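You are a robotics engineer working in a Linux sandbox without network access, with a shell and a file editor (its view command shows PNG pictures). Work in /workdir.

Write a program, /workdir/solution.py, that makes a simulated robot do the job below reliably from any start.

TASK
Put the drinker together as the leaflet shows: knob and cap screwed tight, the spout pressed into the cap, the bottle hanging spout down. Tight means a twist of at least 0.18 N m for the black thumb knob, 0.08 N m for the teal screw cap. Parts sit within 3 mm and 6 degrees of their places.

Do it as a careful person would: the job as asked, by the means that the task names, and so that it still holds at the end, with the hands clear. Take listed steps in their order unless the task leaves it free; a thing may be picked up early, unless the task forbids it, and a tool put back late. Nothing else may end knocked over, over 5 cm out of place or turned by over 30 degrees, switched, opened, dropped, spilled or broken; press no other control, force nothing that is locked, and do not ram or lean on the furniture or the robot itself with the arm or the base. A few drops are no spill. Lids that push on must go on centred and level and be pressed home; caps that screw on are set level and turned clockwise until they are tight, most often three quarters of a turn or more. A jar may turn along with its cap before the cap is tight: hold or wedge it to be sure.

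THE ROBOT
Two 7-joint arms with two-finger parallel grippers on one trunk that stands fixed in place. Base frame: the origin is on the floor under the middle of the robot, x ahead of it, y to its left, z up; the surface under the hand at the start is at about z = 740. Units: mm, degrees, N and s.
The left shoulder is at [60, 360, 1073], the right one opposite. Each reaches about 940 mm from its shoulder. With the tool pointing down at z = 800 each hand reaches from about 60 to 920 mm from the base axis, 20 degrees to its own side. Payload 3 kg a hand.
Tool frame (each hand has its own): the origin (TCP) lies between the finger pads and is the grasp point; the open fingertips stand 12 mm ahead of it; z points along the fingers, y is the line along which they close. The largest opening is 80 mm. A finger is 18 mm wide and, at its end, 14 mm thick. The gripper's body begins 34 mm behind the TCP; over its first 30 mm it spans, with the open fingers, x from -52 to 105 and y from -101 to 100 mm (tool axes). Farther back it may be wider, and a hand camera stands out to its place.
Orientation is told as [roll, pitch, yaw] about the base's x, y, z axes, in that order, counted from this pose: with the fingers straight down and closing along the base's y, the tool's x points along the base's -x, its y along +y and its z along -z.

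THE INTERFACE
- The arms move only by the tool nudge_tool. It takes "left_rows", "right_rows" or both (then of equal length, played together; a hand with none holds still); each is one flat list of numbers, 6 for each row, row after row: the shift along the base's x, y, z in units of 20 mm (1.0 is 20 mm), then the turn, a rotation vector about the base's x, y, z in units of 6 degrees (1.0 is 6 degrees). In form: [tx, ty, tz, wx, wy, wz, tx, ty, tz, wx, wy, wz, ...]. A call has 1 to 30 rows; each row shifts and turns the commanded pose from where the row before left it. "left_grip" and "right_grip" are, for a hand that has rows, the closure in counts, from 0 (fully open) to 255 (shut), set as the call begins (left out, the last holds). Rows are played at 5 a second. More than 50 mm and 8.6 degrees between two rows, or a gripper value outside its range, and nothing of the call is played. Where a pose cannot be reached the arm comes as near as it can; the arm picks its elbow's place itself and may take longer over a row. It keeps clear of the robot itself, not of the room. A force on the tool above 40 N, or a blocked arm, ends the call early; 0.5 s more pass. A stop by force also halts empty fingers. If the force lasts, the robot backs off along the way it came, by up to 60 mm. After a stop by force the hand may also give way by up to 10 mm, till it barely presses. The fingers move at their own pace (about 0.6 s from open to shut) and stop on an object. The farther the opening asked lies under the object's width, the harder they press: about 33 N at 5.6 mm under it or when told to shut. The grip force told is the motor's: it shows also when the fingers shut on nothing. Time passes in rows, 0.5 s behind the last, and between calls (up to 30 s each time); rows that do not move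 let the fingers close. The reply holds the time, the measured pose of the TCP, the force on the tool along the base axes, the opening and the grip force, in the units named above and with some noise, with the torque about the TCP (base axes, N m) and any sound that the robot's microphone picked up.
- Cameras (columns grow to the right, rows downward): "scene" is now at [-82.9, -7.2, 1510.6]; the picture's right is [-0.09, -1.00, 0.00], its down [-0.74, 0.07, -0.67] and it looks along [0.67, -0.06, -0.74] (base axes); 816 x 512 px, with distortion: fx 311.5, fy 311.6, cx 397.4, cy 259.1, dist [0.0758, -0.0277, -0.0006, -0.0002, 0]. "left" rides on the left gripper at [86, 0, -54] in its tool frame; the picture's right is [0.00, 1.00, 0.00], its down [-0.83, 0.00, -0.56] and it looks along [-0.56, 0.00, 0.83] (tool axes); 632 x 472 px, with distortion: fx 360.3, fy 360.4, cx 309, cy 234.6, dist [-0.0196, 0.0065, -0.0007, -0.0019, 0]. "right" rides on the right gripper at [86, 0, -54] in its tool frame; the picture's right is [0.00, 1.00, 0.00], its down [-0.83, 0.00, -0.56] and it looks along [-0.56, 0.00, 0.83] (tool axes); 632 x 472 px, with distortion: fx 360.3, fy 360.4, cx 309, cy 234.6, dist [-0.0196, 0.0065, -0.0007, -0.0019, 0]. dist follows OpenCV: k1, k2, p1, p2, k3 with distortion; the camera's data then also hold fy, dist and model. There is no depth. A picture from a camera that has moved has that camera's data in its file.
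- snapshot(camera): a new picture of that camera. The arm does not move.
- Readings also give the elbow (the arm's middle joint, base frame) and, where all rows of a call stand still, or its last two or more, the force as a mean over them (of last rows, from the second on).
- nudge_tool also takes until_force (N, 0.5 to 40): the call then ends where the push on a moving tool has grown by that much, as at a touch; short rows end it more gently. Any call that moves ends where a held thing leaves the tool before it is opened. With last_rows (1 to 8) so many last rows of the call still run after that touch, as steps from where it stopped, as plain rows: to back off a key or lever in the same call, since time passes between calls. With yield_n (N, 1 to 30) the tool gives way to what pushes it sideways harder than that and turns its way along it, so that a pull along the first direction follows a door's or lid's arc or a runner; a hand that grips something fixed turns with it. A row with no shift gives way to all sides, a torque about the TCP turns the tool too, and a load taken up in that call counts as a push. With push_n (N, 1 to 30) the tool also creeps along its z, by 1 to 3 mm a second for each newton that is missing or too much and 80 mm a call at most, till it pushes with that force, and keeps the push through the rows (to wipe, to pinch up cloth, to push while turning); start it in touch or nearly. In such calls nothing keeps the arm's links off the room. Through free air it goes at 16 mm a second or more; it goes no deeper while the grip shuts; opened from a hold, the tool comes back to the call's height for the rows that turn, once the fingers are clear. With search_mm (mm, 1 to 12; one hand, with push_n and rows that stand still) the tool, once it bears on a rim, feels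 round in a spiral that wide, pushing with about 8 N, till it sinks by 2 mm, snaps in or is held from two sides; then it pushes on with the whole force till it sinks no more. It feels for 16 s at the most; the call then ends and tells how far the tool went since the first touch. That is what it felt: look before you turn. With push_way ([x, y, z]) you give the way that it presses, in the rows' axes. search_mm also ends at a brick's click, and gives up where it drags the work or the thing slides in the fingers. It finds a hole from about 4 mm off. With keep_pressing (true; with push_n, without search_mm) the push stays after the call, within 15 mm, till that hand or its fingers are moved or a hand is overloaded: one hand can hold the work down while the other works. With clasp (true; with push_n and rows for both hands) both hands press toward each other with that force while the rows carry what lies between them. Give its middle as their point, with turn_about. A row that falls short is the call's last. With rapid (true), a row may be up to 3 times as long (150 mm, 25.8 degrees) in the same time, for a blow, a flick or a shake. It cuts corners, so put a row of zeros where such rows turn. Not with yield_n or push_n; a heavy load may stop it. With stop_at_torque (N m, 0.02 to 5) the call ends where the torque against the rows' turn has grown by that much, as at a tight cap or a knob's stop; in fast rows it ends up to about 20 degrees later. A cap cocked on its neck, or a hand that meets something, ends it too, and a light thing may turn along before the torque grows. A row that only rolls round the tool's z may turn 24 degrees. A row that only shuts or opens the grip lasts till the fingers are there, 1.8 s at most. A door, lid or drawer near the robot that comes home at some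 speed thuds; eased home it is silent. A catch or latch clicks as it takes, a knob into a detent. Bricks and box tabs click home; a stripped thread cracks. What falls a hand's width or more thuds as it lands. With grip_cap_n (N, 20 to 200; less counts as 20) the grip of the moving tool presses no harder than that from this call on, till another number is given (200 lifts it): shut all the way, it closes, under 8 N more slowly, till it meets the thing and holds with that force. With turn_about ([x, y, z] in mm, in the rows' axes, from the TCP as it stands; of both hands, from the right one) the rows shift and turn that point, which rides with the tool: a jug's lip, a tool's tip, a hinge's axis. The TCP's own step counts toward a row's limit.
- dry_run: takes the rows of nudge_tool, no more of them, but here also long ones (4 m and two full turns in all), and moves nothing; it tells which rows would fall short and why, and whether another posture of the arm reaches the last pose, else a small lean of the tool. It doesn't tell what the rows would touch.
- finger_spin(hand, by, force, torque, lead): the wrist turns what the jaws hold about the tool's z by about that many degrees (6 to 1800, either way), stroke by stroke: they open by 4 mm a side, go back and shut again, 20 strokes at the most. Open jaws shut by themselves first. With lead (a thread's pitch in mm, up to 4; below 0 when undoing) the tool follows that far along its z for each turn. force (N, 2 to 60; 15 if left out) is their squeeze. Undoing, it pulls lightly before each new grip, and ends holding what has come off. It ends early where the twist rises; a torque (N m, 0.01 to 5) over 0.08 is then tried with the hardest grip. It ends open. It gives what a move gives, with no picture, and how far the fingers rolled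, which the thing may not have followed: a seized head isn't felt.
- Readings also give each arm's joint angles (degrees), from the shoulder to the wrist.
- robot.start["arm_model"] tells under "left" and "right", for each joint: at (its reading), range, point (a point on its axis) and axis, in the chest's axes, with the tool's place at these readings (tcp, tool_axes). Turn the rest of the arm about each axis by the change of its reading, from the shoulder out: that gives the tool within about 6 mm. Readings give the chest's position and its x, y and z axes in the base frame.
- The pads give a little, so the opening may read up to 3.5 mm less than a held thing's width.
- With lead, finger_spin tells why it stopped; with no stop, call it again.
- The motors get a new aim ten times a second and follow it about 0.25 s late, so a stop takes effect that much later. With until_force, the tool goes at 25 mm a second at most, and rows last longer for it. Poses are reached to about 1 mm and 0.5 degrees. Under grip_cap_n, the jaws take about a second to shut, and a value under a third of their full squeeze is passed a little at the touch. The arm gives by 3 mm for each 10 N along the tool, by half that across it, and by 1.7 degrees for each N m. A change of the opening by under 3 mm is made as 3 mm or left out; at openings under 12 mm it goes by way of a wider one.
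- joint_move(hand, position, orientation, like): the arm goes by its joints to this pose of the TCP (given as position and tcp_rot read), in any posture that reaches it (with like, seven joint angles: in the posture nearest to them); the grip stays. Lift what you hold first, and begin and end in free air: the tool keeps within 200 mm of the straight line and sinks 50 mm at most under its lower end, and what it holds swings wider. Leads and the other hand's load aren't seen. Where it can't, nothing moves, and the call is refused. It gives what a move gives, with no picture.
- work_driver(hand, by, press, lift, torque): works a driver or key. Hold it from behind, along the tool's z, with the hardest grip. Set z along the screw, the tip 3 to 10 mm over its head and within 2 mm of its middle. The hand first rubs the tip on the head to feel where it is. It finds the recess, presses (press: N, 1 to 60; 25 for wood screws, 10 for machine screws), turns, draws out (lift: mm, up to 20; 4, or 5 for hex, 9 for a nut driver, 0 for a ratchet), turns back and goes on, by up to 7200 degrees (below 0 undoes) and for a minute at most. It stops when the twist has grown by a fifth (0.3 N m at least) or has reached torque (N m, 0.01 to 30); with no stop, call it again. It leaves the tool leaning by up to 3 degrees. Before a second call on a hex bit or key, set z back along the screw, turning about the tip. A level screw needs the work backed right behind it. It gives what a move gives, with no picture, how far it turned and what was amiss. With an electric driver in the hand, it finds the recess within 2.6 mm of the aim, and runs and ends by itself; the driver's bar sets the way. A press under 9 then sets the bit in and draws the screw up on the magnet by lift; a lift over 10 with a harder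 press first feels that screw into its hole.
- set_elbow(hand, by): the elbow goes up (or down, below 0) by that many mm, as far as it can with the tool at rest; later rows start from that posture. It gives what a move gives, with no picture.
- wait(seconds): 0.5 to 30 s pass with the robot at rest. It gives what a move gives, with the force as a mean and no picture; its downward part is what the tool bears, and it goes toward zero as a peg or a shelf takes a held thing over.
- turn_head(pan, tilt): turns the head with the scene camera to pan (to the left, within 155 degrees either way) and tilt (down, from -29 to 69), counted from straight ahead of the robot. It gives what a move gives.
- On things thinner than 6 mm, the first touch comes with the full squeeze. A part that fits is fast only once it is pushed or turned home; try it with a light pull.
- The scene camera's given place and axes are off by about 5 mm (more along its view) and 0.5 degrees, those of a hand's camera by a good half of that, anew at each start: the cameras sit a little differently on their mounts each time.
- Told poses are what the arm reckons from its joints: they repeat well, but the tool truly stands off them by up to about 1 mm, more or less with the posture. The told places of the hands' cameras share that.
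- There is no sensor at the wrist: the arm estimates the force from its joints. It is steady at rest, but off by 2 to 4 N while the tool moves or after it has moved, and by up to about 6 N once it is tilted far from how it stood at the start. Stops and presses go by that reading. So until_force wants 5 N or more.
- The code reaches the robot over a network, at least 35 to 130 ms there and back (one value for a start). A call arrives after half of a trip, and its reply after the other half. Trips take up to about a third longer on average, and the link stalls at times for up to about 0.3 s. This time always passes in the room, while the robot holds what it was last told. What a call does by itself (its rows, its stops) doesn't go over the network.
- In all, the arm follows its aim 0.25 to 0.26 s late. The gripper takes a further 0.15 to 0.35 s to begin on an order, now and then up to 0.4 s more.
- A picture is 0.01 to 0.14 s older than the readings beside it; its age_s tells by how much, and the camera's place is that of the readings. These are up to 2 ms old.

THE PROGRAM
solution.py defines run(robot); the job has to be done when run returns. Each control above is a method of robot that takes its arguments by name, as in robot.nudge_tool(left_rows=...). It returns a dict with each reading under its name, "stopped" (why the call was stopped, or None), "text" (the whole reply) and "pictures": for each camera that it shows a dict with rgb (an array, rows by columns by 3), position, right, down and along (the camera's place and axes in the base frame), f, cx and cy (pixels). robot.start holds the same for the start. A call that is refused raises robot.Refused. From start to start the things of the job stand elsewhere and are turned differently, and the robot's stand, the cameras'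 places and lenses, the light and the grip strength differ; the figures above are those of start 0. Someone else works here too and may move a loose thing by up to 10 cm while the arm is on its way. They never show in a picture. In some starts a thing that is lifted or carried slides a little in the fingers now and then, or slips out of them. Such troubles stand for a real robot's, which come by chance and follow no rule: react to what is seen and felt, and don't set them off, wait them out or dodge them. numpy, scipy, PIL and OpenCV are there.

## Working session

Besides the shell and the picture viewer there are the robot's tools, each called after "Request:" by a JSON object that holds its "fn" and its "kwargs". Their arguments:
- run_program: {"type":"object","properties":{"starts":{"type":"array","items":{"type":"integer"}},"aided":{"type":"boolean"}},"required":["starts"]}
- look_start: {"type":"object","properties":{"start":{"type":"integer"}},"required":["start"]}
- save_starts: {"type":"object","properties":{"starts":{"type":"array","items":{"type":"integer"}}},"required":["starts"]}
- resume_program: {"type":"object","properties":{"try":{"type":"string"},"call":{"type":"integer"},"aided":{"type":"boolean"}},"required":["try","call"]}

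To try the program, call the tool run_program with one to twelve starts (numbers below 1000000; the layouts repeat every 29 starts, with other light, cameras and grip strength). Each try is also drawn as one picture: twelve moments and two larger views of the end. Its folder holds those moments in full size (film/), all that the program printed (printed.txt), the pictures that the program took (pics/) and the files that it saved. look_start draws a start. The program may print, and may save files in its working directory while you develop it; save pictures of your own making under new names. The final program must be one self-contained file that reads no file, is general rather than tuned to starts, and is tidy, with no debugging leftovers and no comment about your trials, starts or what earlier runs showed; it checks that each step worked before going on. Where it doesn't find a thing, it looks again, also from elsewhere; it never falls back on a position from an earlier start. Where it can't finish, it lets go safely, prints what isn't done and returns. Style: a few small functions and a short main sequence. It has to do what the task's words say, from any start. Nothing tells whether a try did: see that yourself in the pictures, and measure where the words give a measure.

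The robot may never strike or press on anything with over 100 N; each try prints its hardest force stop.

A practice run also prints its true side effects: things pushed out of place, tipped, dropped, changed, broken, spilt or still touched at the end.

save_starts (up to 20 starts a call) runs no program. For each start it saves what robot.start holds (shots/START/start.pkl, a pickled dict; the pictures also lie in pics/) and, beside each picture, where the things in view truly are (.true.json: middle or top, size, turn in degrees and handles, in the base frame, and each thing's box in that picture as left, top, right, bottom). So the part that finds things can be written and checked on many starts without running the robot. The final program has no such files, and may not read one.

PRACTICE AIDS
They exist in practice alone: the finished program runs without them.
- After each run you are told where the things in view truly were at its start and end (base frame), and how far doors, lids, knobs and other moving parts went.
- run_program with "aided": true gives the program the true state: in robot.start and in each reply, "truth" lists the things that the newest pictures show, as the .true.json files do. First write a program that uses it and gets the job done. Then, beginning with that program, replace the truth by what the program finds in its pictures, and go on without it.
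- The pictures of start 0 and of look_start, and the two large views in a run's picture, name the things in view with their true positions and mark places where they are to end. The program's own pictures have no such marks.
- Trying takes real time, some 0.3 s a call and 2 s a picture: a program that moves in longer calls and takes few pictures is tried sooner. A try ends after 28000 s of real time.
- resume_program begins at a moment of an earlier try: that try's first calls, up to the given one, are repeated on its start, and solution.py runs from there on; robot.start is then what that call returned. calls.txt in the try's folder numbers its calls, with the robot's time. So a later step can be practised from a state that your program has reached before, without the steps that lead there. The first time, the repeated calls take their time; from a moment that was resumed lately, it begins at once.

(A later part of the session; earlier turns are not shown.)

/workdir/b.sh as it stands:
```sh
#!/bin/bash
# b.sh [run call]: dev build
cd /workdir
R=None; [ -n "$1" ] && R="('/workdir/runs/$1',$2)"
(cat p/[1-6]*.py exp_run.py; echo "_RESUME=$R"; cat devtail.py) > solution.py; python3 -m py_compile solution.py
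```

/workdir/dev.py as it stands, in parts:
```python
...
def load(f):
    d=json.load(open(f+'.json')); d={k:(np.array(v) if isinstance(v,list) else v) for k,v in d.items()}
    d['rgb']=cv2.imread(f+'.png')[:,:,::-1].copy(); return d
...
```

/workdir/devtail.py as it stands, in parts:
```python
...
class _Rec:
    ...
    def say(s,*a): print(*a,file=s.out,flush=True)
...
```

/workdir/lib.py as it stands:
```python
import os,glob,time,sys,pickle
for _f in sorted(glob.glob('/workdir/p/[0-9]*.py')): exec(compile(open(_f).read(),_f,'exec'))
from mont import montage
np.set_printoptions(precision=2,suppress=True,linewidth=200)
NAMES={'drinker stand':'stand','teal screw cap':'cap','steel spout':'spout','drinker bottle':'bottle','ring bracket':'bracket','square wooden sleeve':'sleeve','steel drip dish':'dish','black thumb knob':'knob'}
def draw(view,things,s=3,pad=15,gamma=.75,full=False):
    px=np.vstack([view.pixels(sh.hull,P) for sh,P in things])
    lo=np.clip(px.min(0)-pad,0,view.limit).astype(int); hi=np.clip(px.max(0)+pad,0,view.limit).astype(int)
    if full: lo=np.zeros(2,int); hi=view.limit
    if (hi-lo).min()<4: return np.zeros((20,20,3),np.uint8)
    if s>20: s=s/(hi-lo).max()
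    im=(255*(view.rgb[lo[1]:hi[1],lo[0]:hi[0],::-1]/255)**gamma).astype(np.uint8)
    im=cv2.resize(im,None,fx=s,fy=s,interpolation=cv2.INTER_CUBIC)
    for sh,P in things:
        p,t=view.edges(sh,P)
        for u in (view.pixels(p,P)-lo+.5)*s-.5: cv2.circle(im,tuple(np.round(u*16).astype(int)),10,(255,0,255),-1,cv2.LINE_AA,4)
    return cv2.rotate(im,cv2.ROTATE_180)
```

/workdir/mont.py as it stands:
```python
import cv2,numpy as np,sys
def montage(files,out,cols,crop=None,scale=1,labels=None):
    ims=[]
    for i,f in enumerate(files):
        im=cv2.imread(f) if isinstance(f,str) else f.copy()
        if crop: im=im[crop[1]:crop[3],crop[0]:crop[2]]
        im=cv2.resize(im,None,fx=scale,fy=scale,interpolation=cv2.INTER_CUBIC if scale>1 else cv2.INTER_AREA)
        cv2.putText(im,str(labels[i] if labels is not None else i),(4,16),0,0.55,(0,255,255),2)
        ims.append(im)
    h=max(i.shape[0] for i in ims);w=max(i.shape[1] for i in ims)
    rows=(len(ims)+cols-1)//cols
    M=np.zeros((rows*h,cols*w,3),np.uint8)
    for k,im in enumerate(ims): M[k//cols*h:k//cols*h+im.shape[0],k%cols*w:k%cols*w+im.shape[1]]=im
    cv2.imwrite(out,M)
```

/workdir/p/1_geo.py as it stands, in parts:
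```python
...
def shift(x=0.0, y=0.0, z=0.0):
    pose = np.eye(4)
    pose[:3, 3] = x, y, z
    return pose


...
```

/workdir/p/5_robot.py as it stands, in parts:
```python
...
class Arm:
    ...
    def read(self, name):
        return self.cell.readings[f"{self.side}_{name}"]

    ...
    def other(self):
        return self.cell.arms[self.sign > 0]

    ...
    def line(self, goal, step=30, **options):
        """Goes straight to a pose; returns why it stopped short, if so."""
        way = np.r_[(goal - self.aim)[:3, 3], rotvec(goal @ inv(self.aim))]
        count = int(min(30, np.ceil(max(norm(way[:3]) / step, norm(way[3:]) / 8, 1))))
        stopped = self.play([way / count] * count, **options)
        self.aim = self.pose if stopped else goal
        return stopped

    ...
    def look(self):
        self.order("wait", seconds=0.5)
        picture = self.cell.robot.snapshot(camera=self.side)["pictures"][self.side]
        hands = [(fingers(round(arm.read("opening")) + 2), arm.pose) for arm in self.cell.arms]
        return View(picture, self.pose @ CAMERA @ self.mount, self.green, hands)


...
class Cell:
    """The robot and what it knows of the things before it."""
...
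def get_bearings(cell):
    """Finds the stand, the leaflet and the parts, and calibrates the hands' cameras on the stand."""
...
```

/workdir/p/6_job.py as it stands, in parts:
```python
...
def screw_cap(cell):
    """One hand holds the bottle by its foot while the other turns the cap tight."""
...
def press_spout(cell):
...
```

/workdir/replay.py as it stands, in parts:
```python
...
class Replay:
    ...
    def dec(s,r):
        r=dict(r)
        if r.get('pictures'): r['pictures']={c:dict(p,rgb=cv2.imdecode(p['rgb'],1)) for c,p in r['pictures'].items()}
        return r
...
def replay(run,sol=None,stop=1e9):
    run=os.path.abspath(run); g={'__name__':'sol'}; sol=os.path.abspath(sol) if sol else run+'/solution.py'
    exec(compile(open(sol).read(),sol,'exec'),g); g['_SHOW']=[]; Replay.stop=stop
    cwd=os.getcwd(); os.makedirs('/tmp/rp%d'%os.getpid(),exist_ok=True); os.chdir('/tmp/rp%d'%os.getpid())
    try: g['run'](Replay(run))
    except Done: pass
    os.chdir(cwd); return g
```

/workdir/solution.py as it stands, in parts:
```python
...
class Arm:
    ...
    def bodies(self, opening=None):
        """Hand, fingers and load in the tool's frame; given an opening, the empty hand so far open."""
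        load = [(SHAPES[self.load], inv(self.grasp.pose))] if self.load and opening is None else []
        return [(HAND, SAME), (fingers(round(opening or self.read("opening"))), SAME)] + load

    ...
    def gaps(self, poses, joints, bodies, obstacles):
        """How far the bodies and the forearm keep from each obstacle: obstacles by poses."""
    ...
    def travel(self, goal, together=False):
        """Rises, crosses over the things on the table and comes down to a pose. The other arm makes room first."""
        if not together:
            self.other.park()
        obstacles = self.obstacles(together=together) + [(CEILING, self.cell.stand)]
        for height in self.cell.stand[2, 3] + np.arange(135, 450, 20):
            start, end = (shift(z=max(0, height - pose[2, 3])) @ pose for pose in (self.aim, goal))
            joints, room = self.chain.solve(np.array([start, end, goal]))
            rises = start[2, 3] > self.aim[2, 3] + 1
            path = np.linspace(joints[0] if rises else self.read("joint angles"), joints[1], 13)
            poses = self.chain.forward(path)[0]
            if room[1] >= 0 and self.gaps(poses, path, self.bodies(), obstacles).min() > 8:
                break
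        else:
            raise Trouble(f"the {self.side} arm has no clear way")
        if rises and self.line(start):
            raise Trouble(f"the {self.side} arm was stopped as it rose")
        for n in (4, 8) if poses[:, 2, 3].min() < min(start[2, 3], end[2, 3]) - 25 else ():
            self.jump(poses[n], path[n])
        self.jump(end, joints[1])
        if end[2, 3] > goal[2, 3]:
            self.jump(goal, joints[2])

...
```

```bash
cd /workdir && awk '/#100 /{f=1} f' runs/022_start28/trace.txt | cut -c1-330; echo; tail -n 14 runs/022_start32/trace.txt | cut -c1-400; echo; tail -n 28 runs/022_start0/trace.txt | cut -c1-200
```

```text
   #100 196s joint l [ 490.1  126.6 1021.8] [-90.5   0.1   0.5] F [ 4.1  2.5 -0.8] M [-0.1, 0.25, -0.44] op 61.7  
 @102 judge capped bottle n1 v1 score 0.47 err [ 0.4 -1.3  0. ] tilt 90/90 at [ 492.   54. 1023.] 0.2s
   #103 198s joint l [ 491.2   98.3 1022.6] [-90.5   0.1   1.1] F [2.5 2.8 0.9] M [0.12, 0.38, -0.3] op 61.7  
   #104 200s nudge l [ 491.8   75.1 1022.6] [-90.4   0.1   1.1] F [ 3.8  2.9 -1.1] M [-0.2, 0.35, -0.38] op 61.7 {'until_force': 8} 
   #105 202s nudge l [ 491.8   75.2 1022.6] [-90.4   0.1   1.1] F [ 3.5  3.1 -0.9] M [-0.19, 0.34, -0.37] op 41.2 {'left_grip': 255} 
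   #106 252s finge r [ 492.3    5.5 1022.9] [84.2 84.2 -5.9] F [-0.3  4.9 -0.1] M [-0.65, -0.15, 0.05] op 46.2 {'by': 1080, 'torque': 0.18, 'lead': 3} fingers rolled: 553.0 | strokes: 5 | stopped: the twist at the wrist rose to the torque asked for
   #107 253s nudge r [ 492.3    5.5 1022.8] [84.2 84.2 -5.9] F [-0.3  4.8 -0.2] M [-0.63, -0.14, 0.06] op 50.2 {'right_grip': 95} 
   #108 254s nudge r [ 491.4 -105.1 1024.3] [84.2 84.1 -6. ] F [1.  4.9 0.1] M [-0.51, -0.06, 0.17] op 50.2  
   #109 258s joint r [ 559.8 -270.1 1144. ] [ 0. 22.  0.] F [-1.1  1.3 -2.9] M [-0.16, 0.09, 0.18] op 50.2  
   #112 262s joint l [ 520.2  355.1 1106.8] [-0.1 -0.1  0. ] F [ 0.  -1.4  0.2] M [0.07, 0.15, 0.13] op 41.2  
   #113 264s joint r [ 559.8  -48.8 1143.7] [-0.2 22.1  0. ] F [-0.1  1.1  0.3] M [0.06, -0.24, 0.13] op 50.2  
 @115 judge bracket n1 v2 score 0.24 err [-2.9  5.7 -3.2] tilt 17/0 at [451. 208. 773.] 0.5s
 @115 judge bracket n0 v2 score 0.00 None 0.0s
 @115 judge sleeve n1 v2 score 0.50 err [-1.   0.2 -0.7] tilt 1/0 at [493.  10. 785.] 0.1s
 @115 judge dish n1 v2 score 0.54 err [-0.4 -0.9 -0.6] tilt 2/0 at [611.  73. 764.] 0.1s
 @115 judge knob n1 v2 score 0.52 err [-1.  -0.7  0.2] tilt 2/0 at [667. -19. 765.] 0.1s
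 @115 judge spout n1 v2 score 0.48 err [-0.9 -0.7 -0.4] tilt 86/90 at [ 404. -310.  765.] 0.1s
   #116 269s joint r [ 409.1 -312.3  912.7] [ 0.3 20.1  0.2] F [-0.1  1.2 -1.3] M [0.04, 0.09, 0.02] op 50.2  
   #119 275s joint r [ 465.4 -346.8  895.7] [  0.1 -10.1 149.8] F [-0.2  1.4 -1.5] M [-0.21, -0.11, 0.04] op 50.2  
 @121 judge spout n11 v2 score 0.62 err [-0.2 -0.5  1.2] tilt 87/90 at [ 404. -310.  765.] 1.1s
 plan spout right cost 14.1 w6 at [-6.5  0.  28.5] dir [1. 0. 0.] 0.1s
   #122 280s nudge r [ 465.4 -346.8  895.7] [  0.1 -10.1 149.8] F [-0.3  1.4 -1.4] M [-0.21, -0.13, 0.05] op 16.2 {'right_grip': 204} 
   #123 284s joint r [ 410.  -307.1  892.4] [-0.2 -2.9 29.3] F [ 0.4  0.7 -1. ] M [0.05, 0.12, 0.11] op 16.2  
   #124 285s joint r [ 410.3 -306.4  803.5] [ 0.2 -3.2 29.3] F [ 0.1  1.5 -1. ] M [0.01, -0.01, 0.14] op 16.2  
 @126 judge spout n1 v1 score 0.47 err [-0.5 -0.4  1.1] tilt 87/90 at [ 404. -310.  765.] 0.1s
   #127 288s joint r [ 410.4 -306.1  795.1] [-0.2 -3.1 29.7] F [0.  2.1 0.2] M [-0.25, 0.24, 0.03] op 16.2  
   #128 289s nudge r [ 409.9 -306.8  772.6] [-0.1 -3.  29.6] F [-1.5  1.4 -0.6] M [-0.1, -0.07, 0.16] op 16.2 {'until_force': 8} 
   #129 291s nudge r [ 410.  -306.9  772.7] [-0.1 -3.1 29.6] F [-1.2  1.3 -0.3] M [-0.11, -0.06, 0.17] op 6.1 {'right_grip': 255} 
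   #130 292s nudge r [ 409.1 -306.3  802.7] [-0.1 -3.1 29.6] F [ 0.   0.6 -2.4] M [0.02, 0.0, -0.14] op 6.1  
 @132 judge spout n0 v1 score 0.36 err [-1.2 -0.5  0.8] tilt 91/91 at [ 403. -310.  795.] 0.5s
 in hand spout: origin [29.5  0.1  4.8] change [ 1.1  0.1 -1.4] turn [0.  4.4 0.1]
   #133 295s nudge r [ 409.8 -307.1  891.2] [ 0.  -3.  29.6] F [ 0.7  2.  -2.2] M [-0.39, -0.03, -0.08] op 6.1  
   #134 297s joint r [ 520.2 -445.3 1107.3] [0.1 0.  0.2] F [-0.4  0.2 -1.5] M [-0.19, 0.01, 0.1] op 6.1  
   #135 300s joint l [ 492.5  120.2 1021.9] [ 111.3   90.  -158.5] F [ 2.   0.  -2.2] M [-0.25, 0.34, -0.19] op 41.2  
 @137 judge shut bottle n0 v1 score 0.35 err [ 0.5 -1.3 -0.2] tilt 90/90 at [ 492.   99. 1022.] 0.7s
 in hand shut bottle: origin [ -0.    0.2 -27.6] change [ 0.1  0.2 -0.1] turn [ 0.2 -0.  -0. ]
   #138 306s joint r [ 487.9  -53.9 1026.7] [ 45.   -3.3 -92.7] F [0.3 1.  0. ] M [-0.38, -0.06, 0.1] op 6.1  
   #139 307s joint r [ 488.9   -4.1 1026.7] [ 45.   -3.3 -92.7] F [ 0.9  1.4 -0.9] M [-0.39, 0.03, -0.13] op 6.1  
 @141 judge spout n0 v1 score 0.36 err [-0.3  0.9  0.8] tilt 90/89 at [ 493.    4. 1021.] 0.3s
 in hand spout: origin [29.5  0.1  4.8] change [0. 0. 0.] turn [ 0.  -0.1  0.1]
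 @141 judge shut bottle n1 v1 score 0.28 err [-0.4 -1.8 -0.1] tilt 90/90 at [ 493.   99. 1022.] 0.0s
   #142 310s joint r [ 489.3    1.7 1027. ] [ 45.   -3.4 -92.2] F [ 0.3  0.7 -0.3] M [-0.39, -0.28, -0.01] op 6.1  
a cap [493.0, 50.0, 1023.0] spout [495.0, 9.0, 1022.0] bottle [492.0, 99.0, 1022.0] left [  0.4 -14.2  -0.1] F [0.5, 0.7, -0.5] [1.8, 0.6, 0.4] [492.5, 120.1, 1021.8]
   #145 314s nudge r [ 489.    16.9 1027.5] [ 45.   -3.3 -92.1] F [-1.6 -1.3  0.9] M [-0.23, 0.03, 0.02] op 6.1 {'until_force': 6} 
b cap [494.0, 51.0, 1022.0] spout [494.0, 25.0, 1022.0] bottle [493.0, 100.0, 1022.0] left [0.1 1.2 0.4] F [-2.0, -1.3, 0.8] [3.4, 3.0, -1.5] [493.2, 120.8, 1022.0]
   #148 317s nudge r [ 489.6   21.  1027.3] [ 44.9  -3.5 -92.4] F [ -2.4 -10.    0.8] M [-0.34, -0.16, -0.15] op 6.1 {'until_force': 10} 
c cap [494.0, 55.0, 1022.0] spout [495.0, 29.0, 1022.0] bottle [494.0, 103.0, 1022.0] left [0.8 5.2 0.1] F [-2.3, -10.0, 0.8] [2.6, 11.3, -2.1] [493.7, 124.8, 1021.3]
   #151 335s nudge r [ 490.1   20.5 1030.3] [ 45.4  -3.5 -92.3] F [-1.7 -7.3 -2.2] M [-0.4, 0.01, 0.09] op 6.1 {'push_n': 30, 'push_way': [-0.00531624497105716, 0.9999858305943392, 0.00027595281738219756], 'search_mm': 4} the right tool went since the first touch: [0.5, -0.6, 2.9]
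d cap [495.0, 54.0, 1024.0] spout [495.0, 28.0, 1025.0] bottle [494.0, 103.0, 1023.0] left [1.3 4.7 3.2] F [-1.9, -7.4, -2.2] [3.4, 9.2, -0.2] [493.8, 123.5, 1022.4]
   #154 339s nudge r [ 489.3   17.1 1030.6] [ 45.2  -3.3 -91.8] F [-0.6 -0.5 -3.8] M [-0.35, 0.03, -0.18] op 6.1 {'until_force': 6} 
e cap [494.0, 51.0, 1025.0] spout [495.0, 25.0, 1025.0] bottle [493.0, 100.0, 1023.0] left [0.2 1.3 3.6] F [-0.6, -0.5, -4.1] [4.6, 2.8, 0.9] [493.0, 120.7, 1022.5]
END 156

 @142 judge spout n0 v1 score 0.35 err [ 0.1 -0.4  0.2] tilt 90/89 at [ 543. -193. 1023.] 0.6s
 in hand spout: origin [28.5  0.   6. ] change [ 0.1 -0.  -0. ] turn [-0.  -0.1 -0. ]
 @142 judge shut bottle n1 v1 score 0.28 err [ 0.   0.4 -0.8] tilt 88/90 at [ 543. -102. 1022.] 0.1s
   #143 306s joint r [ 544.4 -196.  1029.3] [-15.   -1.9 -89.7] F [-1.3  0.3  0. ] M [0.22, -0.15, 0.12] op 6.2  
a cap [543.0, -150.0, 1022.0] spout [543.0, -188.0, 1024.0] bottle [543.0, -102.0, 1022.0] left [ -0.3 -13.9  -0.1] F [-1.2, 0.3, -0.1] [-0.5, 1.2, 0.7] [543.3, -80.4, 1021.9]
   #146 310s nudge r [ 545.1 -182.6 1030. ] [-14.9  -2.  -89.8] F [ 0.2 -0.7 -0.7] M [0.26, -0.09, 0.13] op 6.2 {'until_force': 6} stopped in row 10 (right hand): touch
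b cap [544.0, -148.0, 1023.0] spout [544.0, -175.0, 1024.0] bottle [544.0, -100.0, 1023.0] left [ 0.4 -0.6  0.2] F [0.1, -0.3, -0.6] [-1.3, 0.5, 1.8] [543.8, -78.4, 1022.2]
   #149 313s nudge r [ 545.5 -178.8 1029.5] [-14.9  -2.2 -90. ] F [ 1.7 -9.7 -2.3] M [0.26, 0.06, -0.02] op 6.2 {'until_force': 10} 
c cap [544.0, -145.0, 1022.0] spout [544.0, -171.0, 1024.0] bottle [544.0, -96.0, 1022.0] left [ 1.   3.4 -0.4] F [1.8, -9.6, -2.3] [-3.3, 7.8, 2.2] [544.6, -74.6, 1022.0]
   #152 331s nudge r [ 544.9 -178.7 1029.4] [-15.4  -2.5 -90.2] F [ 0.8 -6.6  0.8] M [0.15, -0.01, 0.01] op 6.2 {'push_n': 30, 'push_way': [0.0027288218919439035, 0.9999654263680916, -0.007854909265109289], 'search_mm': 4} the right tool went since the first touch: [-0.7, -0.4, -0.1]
d cap [544.0, -145.0, 1023.0] spout [544.0, -171.0, 1024.0] bottle [544.0, -97.0, 1022.0] left [ 0.6  3.7 -0.3] F [-0.5, -6.6, 0.5] [-2.6, 7.3, 0.5] [544.3, -75.2, 1021.4]
   #155 334s nudge r [ 544.5 -181.9 1029.7] [-15.4  -2.2 -90. ] F [-1.8 -1.5  0.6] M [0.26, -0.06, 0.05] op 6.2 {'until_force': 6} 
e cap [544.0, -148.0, 1023.0] spout [543.0, -175.0, 1024.0] bottle [544.0, -100.0, 1023.0] left [-0.   0.1 -0.1] F [-2.0, -1.6, 0.9] [-0.6, 2.4, -1.2] [543.7, -78.3, 1022.0]
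END 157

 @113 judge dish n1 v2 score 0.56 err [-1.6 -2.4  2.1] tilt 2/0 at [686. 183. 764.] 0.1s
 @113 judge knob n1 v2 score 0.59 err [-1.4 -0.3  1.6] tilt 2/0 at [688. -54. 765.] 0.1s
 @113 judge spout n1 v2 score 0.58 err [-0.6  0.8  2.2] tilt 87/90 at [ 591. -361.  765.] 0.1s
   #114 277s joint r [ 571.5 -388.9  911.7] [ 0.2  4.9 60.2] F [0.8 1.  0.4] M [-0.28, 0.24, 0.02] op 50.0  
   #117 282s joint r [ 571.9 -329.6  911.8] [ -0.1   4.9 -59.8] F [-0.3 -0.9 -1. ] M [-0.05, 0.13, 0.1] op 50.0  
 @119 judge spout n11 v2 score 0.68 err [ 0.3 -0.5  0.2] tilt 89/90 at [ 591. -361.  765.] 0.9s
 plan spout right cost 13.7 w6 at [-6.5  0.  28.5] dir [1. 0. 0.] 0.1s
   #120 286s nudge r [ 571.9 -329.6  911.7] [ -0.1   4.9 -59.8] F [-0.3 -0.8 -0.9] M [-0.06, 0.13, 0.09] op 16.2 {'right_grip': 204} 
!! TROUBLE the right arm has no clear way
Traceback (most recent call last):
  File "solution.py", line 1492, in run
    try: _run(_R)
         ~~~~^^^^
  File "solution.py", line 1407, in run
    arm,goal,out=press_spout(cell)
                 ~~~~~~~~~~~^^^^^^
  File "solution.py", line 1388, in press_spout
    arm = cell.holder("spout") or fetch(cell, "spout", None, pinch)
                                  ~~~~~^^^^^^^^^^^^^^^^^^^^^^^^^^^^
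  File "solution.py", line 1260, in fetch
    return take(cell, name, way)
  File "solution.py", line 1127, in take
    arm.travel(backed(tool, HOVER))
    ~~~~~~~~~~^^^^^^^^^^^^^^^^^^^^^
  File "solution.py", line 863, in travel
    raise Trouble(f"the {self.side} arm has no clear way")
<run_path>.Trouble: the right arm has no clear way
```

View /workdir/runs/022_start28/film.png

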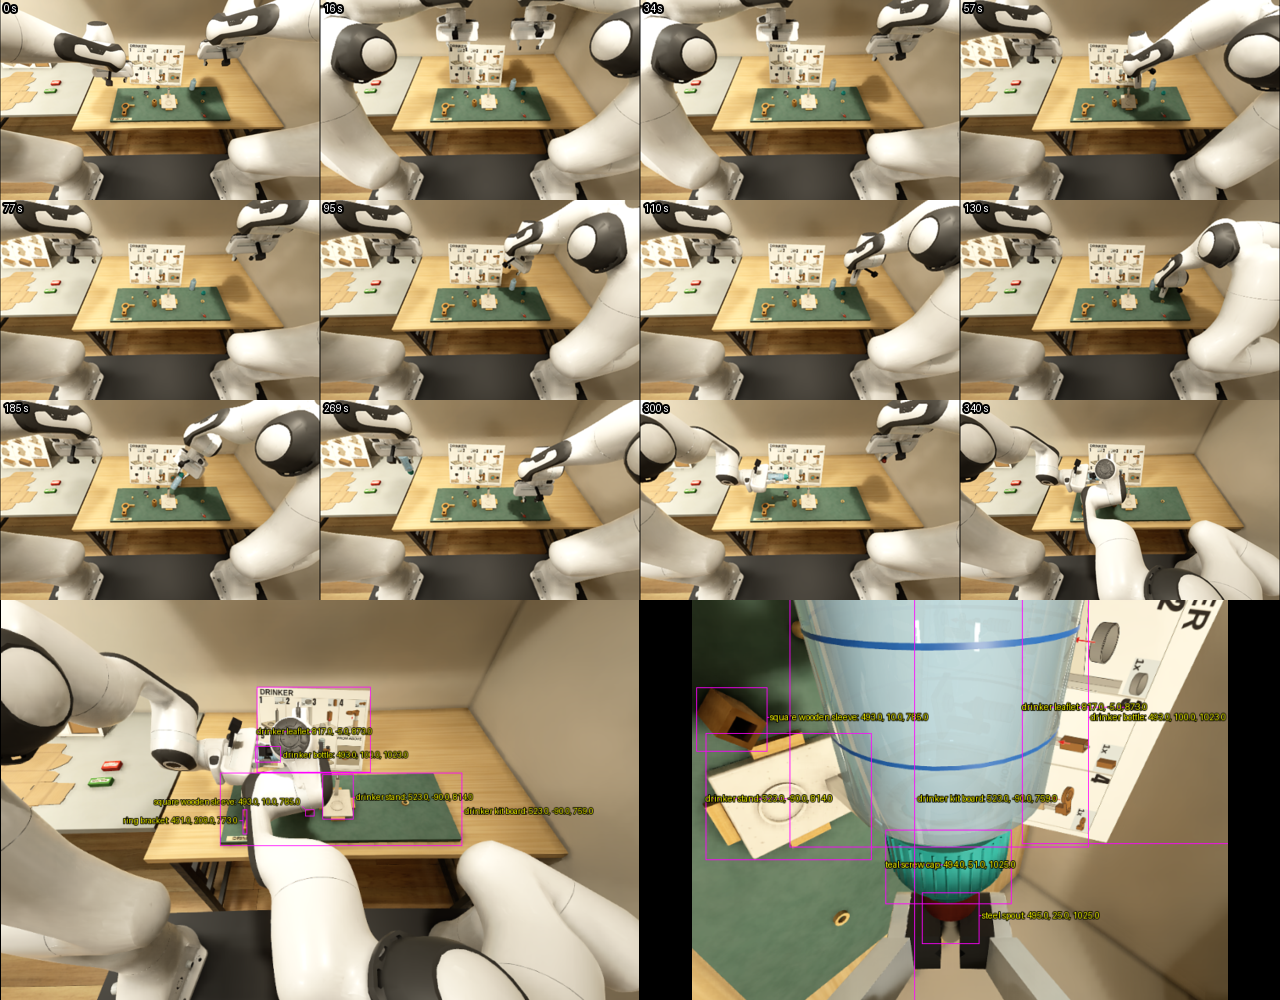

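```bash
cd /workdir && cat > exp_run.py <<'E'
def rep(robot,tag,arm,goal,out):
    arm.look()
    c,b=robot.truth['cap'],robot.truth['spout']
    robot.say(tag,'cap',c['centre'],'spout',b['centre'],'bottle',robot.truth['bottle']['centre'],'left',(arm.load_pose-goal)[:3,3],'F',arm.read('ft_force'),arm.other.read('ft_force'),arm.other.read('position'))
def run(robot):
    cell=Cell(robot)
    get_bearings(cell)
    screw_cap(cell)
    arm,goal,out=press_spout(cell)
    rep(robot,'a',arm,goal,out)
    arm.line(shift(*-15*out)@arm.aim,step=1.5,until_force=6); rep(robot,'b',arm,goal,out)
    arm.line(shift(*-8*out)@arm.aim,step=1,until_force=10); rep(robot,'c',arm,goal,out)
    for k in range(5):
        if arm.line(shift(*-2*out)@arm.aim,step=1): break
        rep(robot,'d',arm,goal,out)
    for k in range(7):
        arm.line(shift(*3*out)@arm.aim,step=1); rep(robot,'e',arm,goal,out)
    robot.say('END',len(robot.log)-1)
E
./b.sh 022_start28 150
```

```text
(no output)
```

Request:
{"fn": "resume_program", "kwargs": {"try": "022_start28", "call": 150, "aided": true}}

```text
start 28: the program ran to its end; ended at 381 s after 36 calls; force stops 0; side effects: drinker bottle is still touched; drinker spout is still touched; picture: runs/023_start28/film.png
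truly, at the start (base frame, mm): steel drip dish middle [611.0, 73.0, 764.0], turned 146.0 degrees; square wooden sleeve middle [493.0, 10.0, 785.0], turned -45.0 degrees; ring bracket middle [451.0, 208.0, 773.0], turned 88.0 degrees; drinker bottle middle [653.0, -281.0, 807.0], turned -20.0 degrees; black thumb knob middle [667.0, -19.0, 765.0], turned -112.0 degrees; teal screw cap middle [599.0, -358.0, 769.0], turned 122.0 degrees; steel spout middle [405.0, -312.0, 765.0], turned 30.0 degrees; drinker stand middle [523.0, -90.0, 814.0], turned -90.0 degrees; drinker kit board middle [523.0, -90.0, 759.0], turned -90.0 degrees; drinker leaflet middle [817.0, -5.0, 873.0], turned -96.0 degrees
truly, at the end (base frame, mm): steel drip dish middle [611.0, 73.0, 764.0], turned 146.0 degrees; square wooden sleeve middle [493.0, 10.0, 785.0], turned -45.0 degrees; ring bracket middle [451.0, 208.0, 773.0], turned 88.0 degrees; drinker bottle middle [493.0, 98.0, 1022.0], turned -180.0 degrees; black thumb knob middle [667.0, -19.0, 765.0], turned -112.0 degrees; teal screw cap middle [493.0, 49.0, 1022.0], turned 1.0 degrees; steel spout middle [494.0, 24.0, 1022.0], turned -179.0 degrees; drinker stand middle [523.0, -90.0, 814.0], turned -90.0 degrees; drinker kit board middle [523.0, -90.0, 759.0], turned -90.0 degrees; drinker leaflet middle [817.0, -5.0, 873.0], turned -96.0 degrees
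real 110s cpu 34s
```

```bash
cd /workdir && awk '/#148 /{f=1} f' runs/023_start28/trace.txt | cut -c1-250
```

```text
   #148 317s nudge r [ 489.6   21.  1027.3] [ 44.9  -3.5 -92.4] F [ -2.4 -10.    0.8] M [-0.34, -0.16, -0.15] op 6.1 {'until_force': 10} 
c cap [494.0, 55.0, 1022.0] spout [495.0, 29.0, 1022.0] bottle [494.0, 103.0, 1022.0] left [0.8 5.2 0.1] F [-2.3, -10.0, 0.8] [2.6, 11.3, -2.1] [493.7, 124.8, 1021.3]
   #151 350s nudge r [ 489.8   22.2 1027. ] [ 44.9  -3.5 -92.5] F [ -1.8 -12.7   1. ] M [-0.36, -0.16, -0.06] op 6.1  
d cap [495.0, 56.0, 1022.0] spout [495.0, 30.0, 1022.0] bottle [494.0, 105.0, 1022.0] left [ 1.1  6.4 -0.2] F [-1.8, -12.4, 1.1] [2.2, 12.2, -1.8] [493.8, 125.7, 1021.5]
   #154 352s nudge r [ 490.   24. 1027.] [ 44.9  -3.5 -92.5] F [ -2.4 -13.7   0.5] M [-0.27, -0.27, -0.05] op 6.1  heard: snap
d cap [495.0, 57.0, 1021.0] spout [495.0, 32.0, 1022.0] bottle [494.0, 105.0, 1022.0] left [ 1.3  8.1 -0.2] F [-2.4, -13.3, 0.8] [3.8, 13.4, -2.2] [494.1, 126.4, 1021.3]
   #157 355s nudge r [ 490.5   25.1 1027. ] [ 44.9  -3.5 -92.5] F [ -2.4 -14.6   1.1] M [-0.37, -0.26, -0.11] op 6.1  
d cap [495.0, 58.0, 1021.0] spout [496.0, 33.0, 1022.0] bottle [495.0, 106.0, 1021.0] left [ 1.8  9.3 -0.2] F [-2.4, -14.7, 1.0] [3.4, 16.3, -2.7] [494.4, 127.3, 1021.1]
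   #160 357s nudge r [ 490.4   26.3 1026.9] [ 44.9  -3.5 -92.6] F [ -1.8 -17.5   1.8] M [-0.3, -0.12, 0.02] op 6.1  
d cap [496.0, 59.0, 1021.0] spout [496.0, 34.0, 1021.0] bottle [495.0, 107.0, 1021.0] left [ 1.7 10.5 -0.3] F [-2.0, -17.5, 1.7] [4.1, 18.3, -2.0] [494.4, 128.6, 1021.2]
   #163 360s nudge r [ 490.8   27.4 1026.4] [ 44.9  -3.6 -92.7] F [ -1.7 -19.6   1.5] M [-0.32, 0.02, 0.2] op 6.1  
d cap [496.0, 60.0, 1021.0] spout [496.0, 35.0, 1021.0] bottle [495.0, 109.0, 1021.0] left [ 2.2 11.5 -0.9] F [-1.9, -19.5, 1.3] [2.8, 20.4, -3.0] [494.7, 129.5, 1021.1]
   #166 362s nudge r [ 490.5   25.8 1026.6] [ 44.9  -3.5 -92.6] F [ -1.2 -16.    1.8] M [-0.43, 0.05, -0.02] op 6.1  
e cap [495.0, 58.0, 1021.0] spout [496.0, 33.0, 1021.0] bottle [495.0, 107.0, 1021.0] left [ 1.8 10.1 -0.6] F [-0.9, -15.9, 1.7] [3.2, 17.8, -2.2] [494.2, 128.0, 1021.3]
   #169 365s nudge r [ 490.3   24.5 1026.9] [ 44.9  -3.5 -92.5] F [ -2.2 -12.3   1.1] M [-0.49, 0.17, -0.05] op 6.1  
e cap [495.0, 57.0, 1021.0] spout [496.0, 32.0, 1022.0] bottle [495.0, 106.0, 1022.0] left [ 1.6  8.7 -0.3] F [-2.2, -12.3, 1.2] [5.1, 15.9, -1.5] [494.2, 126.8, 1021.4]
   #172 368s nudge r [ 490.1   22.8 1027. ] [ 45.   -3.4 -92.4] F [-1.4 -9.   1.5] M [-0.57, 0.19, -0.18] op 6.1  
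e cap [495.0, 56.0, 1022.0] spout [495.0, 30.0, 1022.0] bottle [494.0, 104.0, 1022.0] left [ 1.3  7.  -0.1] F [-1.3, -8.8, 1.6] [3.1, 12.3, -1.9] [493.8, 125.2, 1021.7]
   #175 371s nudge r [ 489.8   21.4 1027. ] [ 44.9  -3.3 -92. ] F [-0.9 -5.6  1.6] M [-0.4, 0.29, -0.09] op 6.1  
e cap [495.0, 54.0, 1022.0] spout [495.0, 29.0, 1022.0] bottle [494.0, 103.0, 1022.0] left [ 0.8  5.6 -0.1] F [-0.8, -5.8, 1.6] [3.0, 10.9, -1.0] [493.5, 123.7, 1021.6]
   #178 374s nudge r [ 489.4   19.9 1027. ] [ 44.9  -3.3 -92. ] F [ 0.6 -2.   1.6] M [-0.29, 0.4, -0.17] op 6.1  
e cap [494.0, 53.0, 1022.0] spout [495.0, 27.0, 1022.0] bottle [494.0, 101.0, 1022.0] left [ 0.4  4.1 -0.1] F [0.6, -1.9, 1.5] [3.2, 6.4, -2.0] [493.3, 122.0, 1021.7]
   #181 376s nudge r [ 488.9   18.2 1027.1] [ 44.9  -3.3 -92. ] F [1.7 1.1 0.7] M [-0.42, 0.44, -0.18] op 6.1  
e cap [494.0, 51.0, 1022.0] spout [494.0, 26.0, 1022.0] bottle [493.0, 100.0, 1022.0] left [-0.1  2.4  0. ] F [1.7, 1.1, 0.6] [2.6, 3.5, -3.0] [492.8, 120.5, 1021.9]
   #184 379s nudge r [ 488.6   16.6 1027.3] [ 45.   -3.3 -92. ] F [ 1.3  5.6 -0.4] M [-0.37, 0.41, -0.27] op 6.1  
e cap [493.0, 49.0, 1022.0] spout [494.0, 24.0, 1022.0] bottle [493.0, 98.0, 1022.0] left [-0.4  0.8  0.2] F [1.2, 5.4, -0.6] [4.2, -1.2, -0.8] [492.6, 119.0, 1021.9]
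END 186
```

```bash
cd /workdir && cat > t30.py <<'E'
from lib import *
from replay import replay
import re
s=open('runs/022_start0/solution.py').read()
s=s.replace('''            if room[1] >= 0 and self.gaps''','''            if len(_R.log)>119: print(height,room,joints[1],self.gaps(poses, path, self.bodies(), obstacles).min(1))
            if room[1] >= 0 and self.gaps''')
open('/tmp/s.py','w').write(s)
g=replay('runs/022_start0','/tmp/s.py')
log=pickle.load(open('runs/023_start28/log.pkl','rb')); print({k:v for k,v in log[154][2].items() if k not in('truth','pictures','text') and not k.startswith(('left','right'))}); print(log[120][2]['right_joint angles'])
E
python3 t30.py
```

```text
891.853574195286 [41.2 -1.  14.4] [ -31.3   14.6   30.3  131.5  -13.4   37.3 -209. ] [30.  30.  30.  30.  30.  30.  30.  30.  30.  12.7]
911.853574195286 [41.2 -1.  14.4] [ -30.2   11.7   29.5  131.3  -10.2   39.7 -209. ] [30.  30.  30.  30.  30.  30.  30.  30.  30.  27.9]
931.853574195286 [41.7 -1.  14.4] [ -25.7    8.7   25.2  130.9   -6.7   42.2 -209. ] [30. 30. 30. 30. 30. 30. 30. 30. 30. 30.]
951.853574195286 [42.5 -1.  14.4] [ -19.4    6.1   19.   130.2   -3.9   44.8 -209. ] [30. 30. 30. 30. 30. 30. 30. 30. 30. 30.]
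971.853574195286 [43.4 -1.  14.4] [ -12.8    4.    12.4  129.4   -2.2   47.6 -209. ] [30. 30. 30. 30. 30. 30. 30. 30. 30. 30.]
991.853574195286 [44.4 -1.  14.4] [  -6.8    2.1    6.4  128.3   -1.3   50.4 -209. ] [30. 30. 30. 30. 30. 30. 30. 30. 30. 30.]
1011.853574195286 [45.7 -1.  14.4] [  -1.5    0.5    1.   127.    -1.    53.2 -209. ] [30. 30. 30. 30. 30. 30. 30. 30. 30. 30.]
1031.853574195286 [47.1 -1.  14.4] [   3.1   -1.    -3.5  125.6   -1.    56.1 -209. ] [30. 30. 30. 30. 30. 30. 30. 30. 30. 30.]
1051.853574195286 [48.8 -1.  14.4] [   6.9   -2.3   -7.3  124.    -1.2   59.  -209. ] [30. 30. 30. 30. 30. 30. 30. 30. 30. 30.]
1071.853574195286 [50.5 -1.  14.4] [  10.2   -3.4  -10.4  122.3   -1.6   61.9 -209. ] [30. 30. 30. 30. 30. 30. 30. 30. 30. 30.]
1091.853574195286 [52.5 -1.  14.4] [  12.8   -4.4  -12.9  120.3   -1.9   64.7 -209. ] [30. 30. 30. 30. 30. 30. 30. 30. 30. 30.]
1111.853574195286 [54.6 -1.  14.4] [  14.9   -5.2  -14.8  118.2   -2.3   67.6 -209. ] [30. 30. 30. 30. 30. 30. 30. 30. 30. 30.]
1131.853574195286 [56.9 -1.  14.4] [  16.5   -5.9  -16.2  115.9   -2.6   70.5 -209. ] [30. 30. 30. 30. 30. 30. 30. 30. 30. 30.]
1151.853574195286 [58.4 -1.  14.4] [  17.6   -6.3  -17.2  113.4   -2.7   73.4 -209. ] [30. 30. 30. 30. 30. 30. 30. 30. 30. 30.]
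1171.853574195286 [58.3 -1.  14.4] [  18.2   -6.6  -17.7  110.8   -2.8   76.3 -209. ] [30. 30. 30. 30. 30. 30. 30. 30. 30. 30.]
1191.853574195286 [58.1 -1.  14.4] [  18.4   -6.7  -17.7  107.9   -2.8   79.2 -209. ] [30. 30. 30. 30. 30. 30. 30. 30. 30. 30.]
sol.Trouble: the right arm has no clear way
real 28s cpu 28s
{'stopped': None, 'time_s': 352.3, 'chest position': [-0.1, 0.1, 1073.2], 'chest axes': [[1.0, 0.0, 0.0], [0.0, 1.0, 0.0001], [0.0, -0.0001, 1.0]], 'head pan, tilt': [-0.4, 50.3], 'heard': 'snap'}
[10.0, -1.8, -9.6, 148.9, 7.2, 41.8, -155.1]
```

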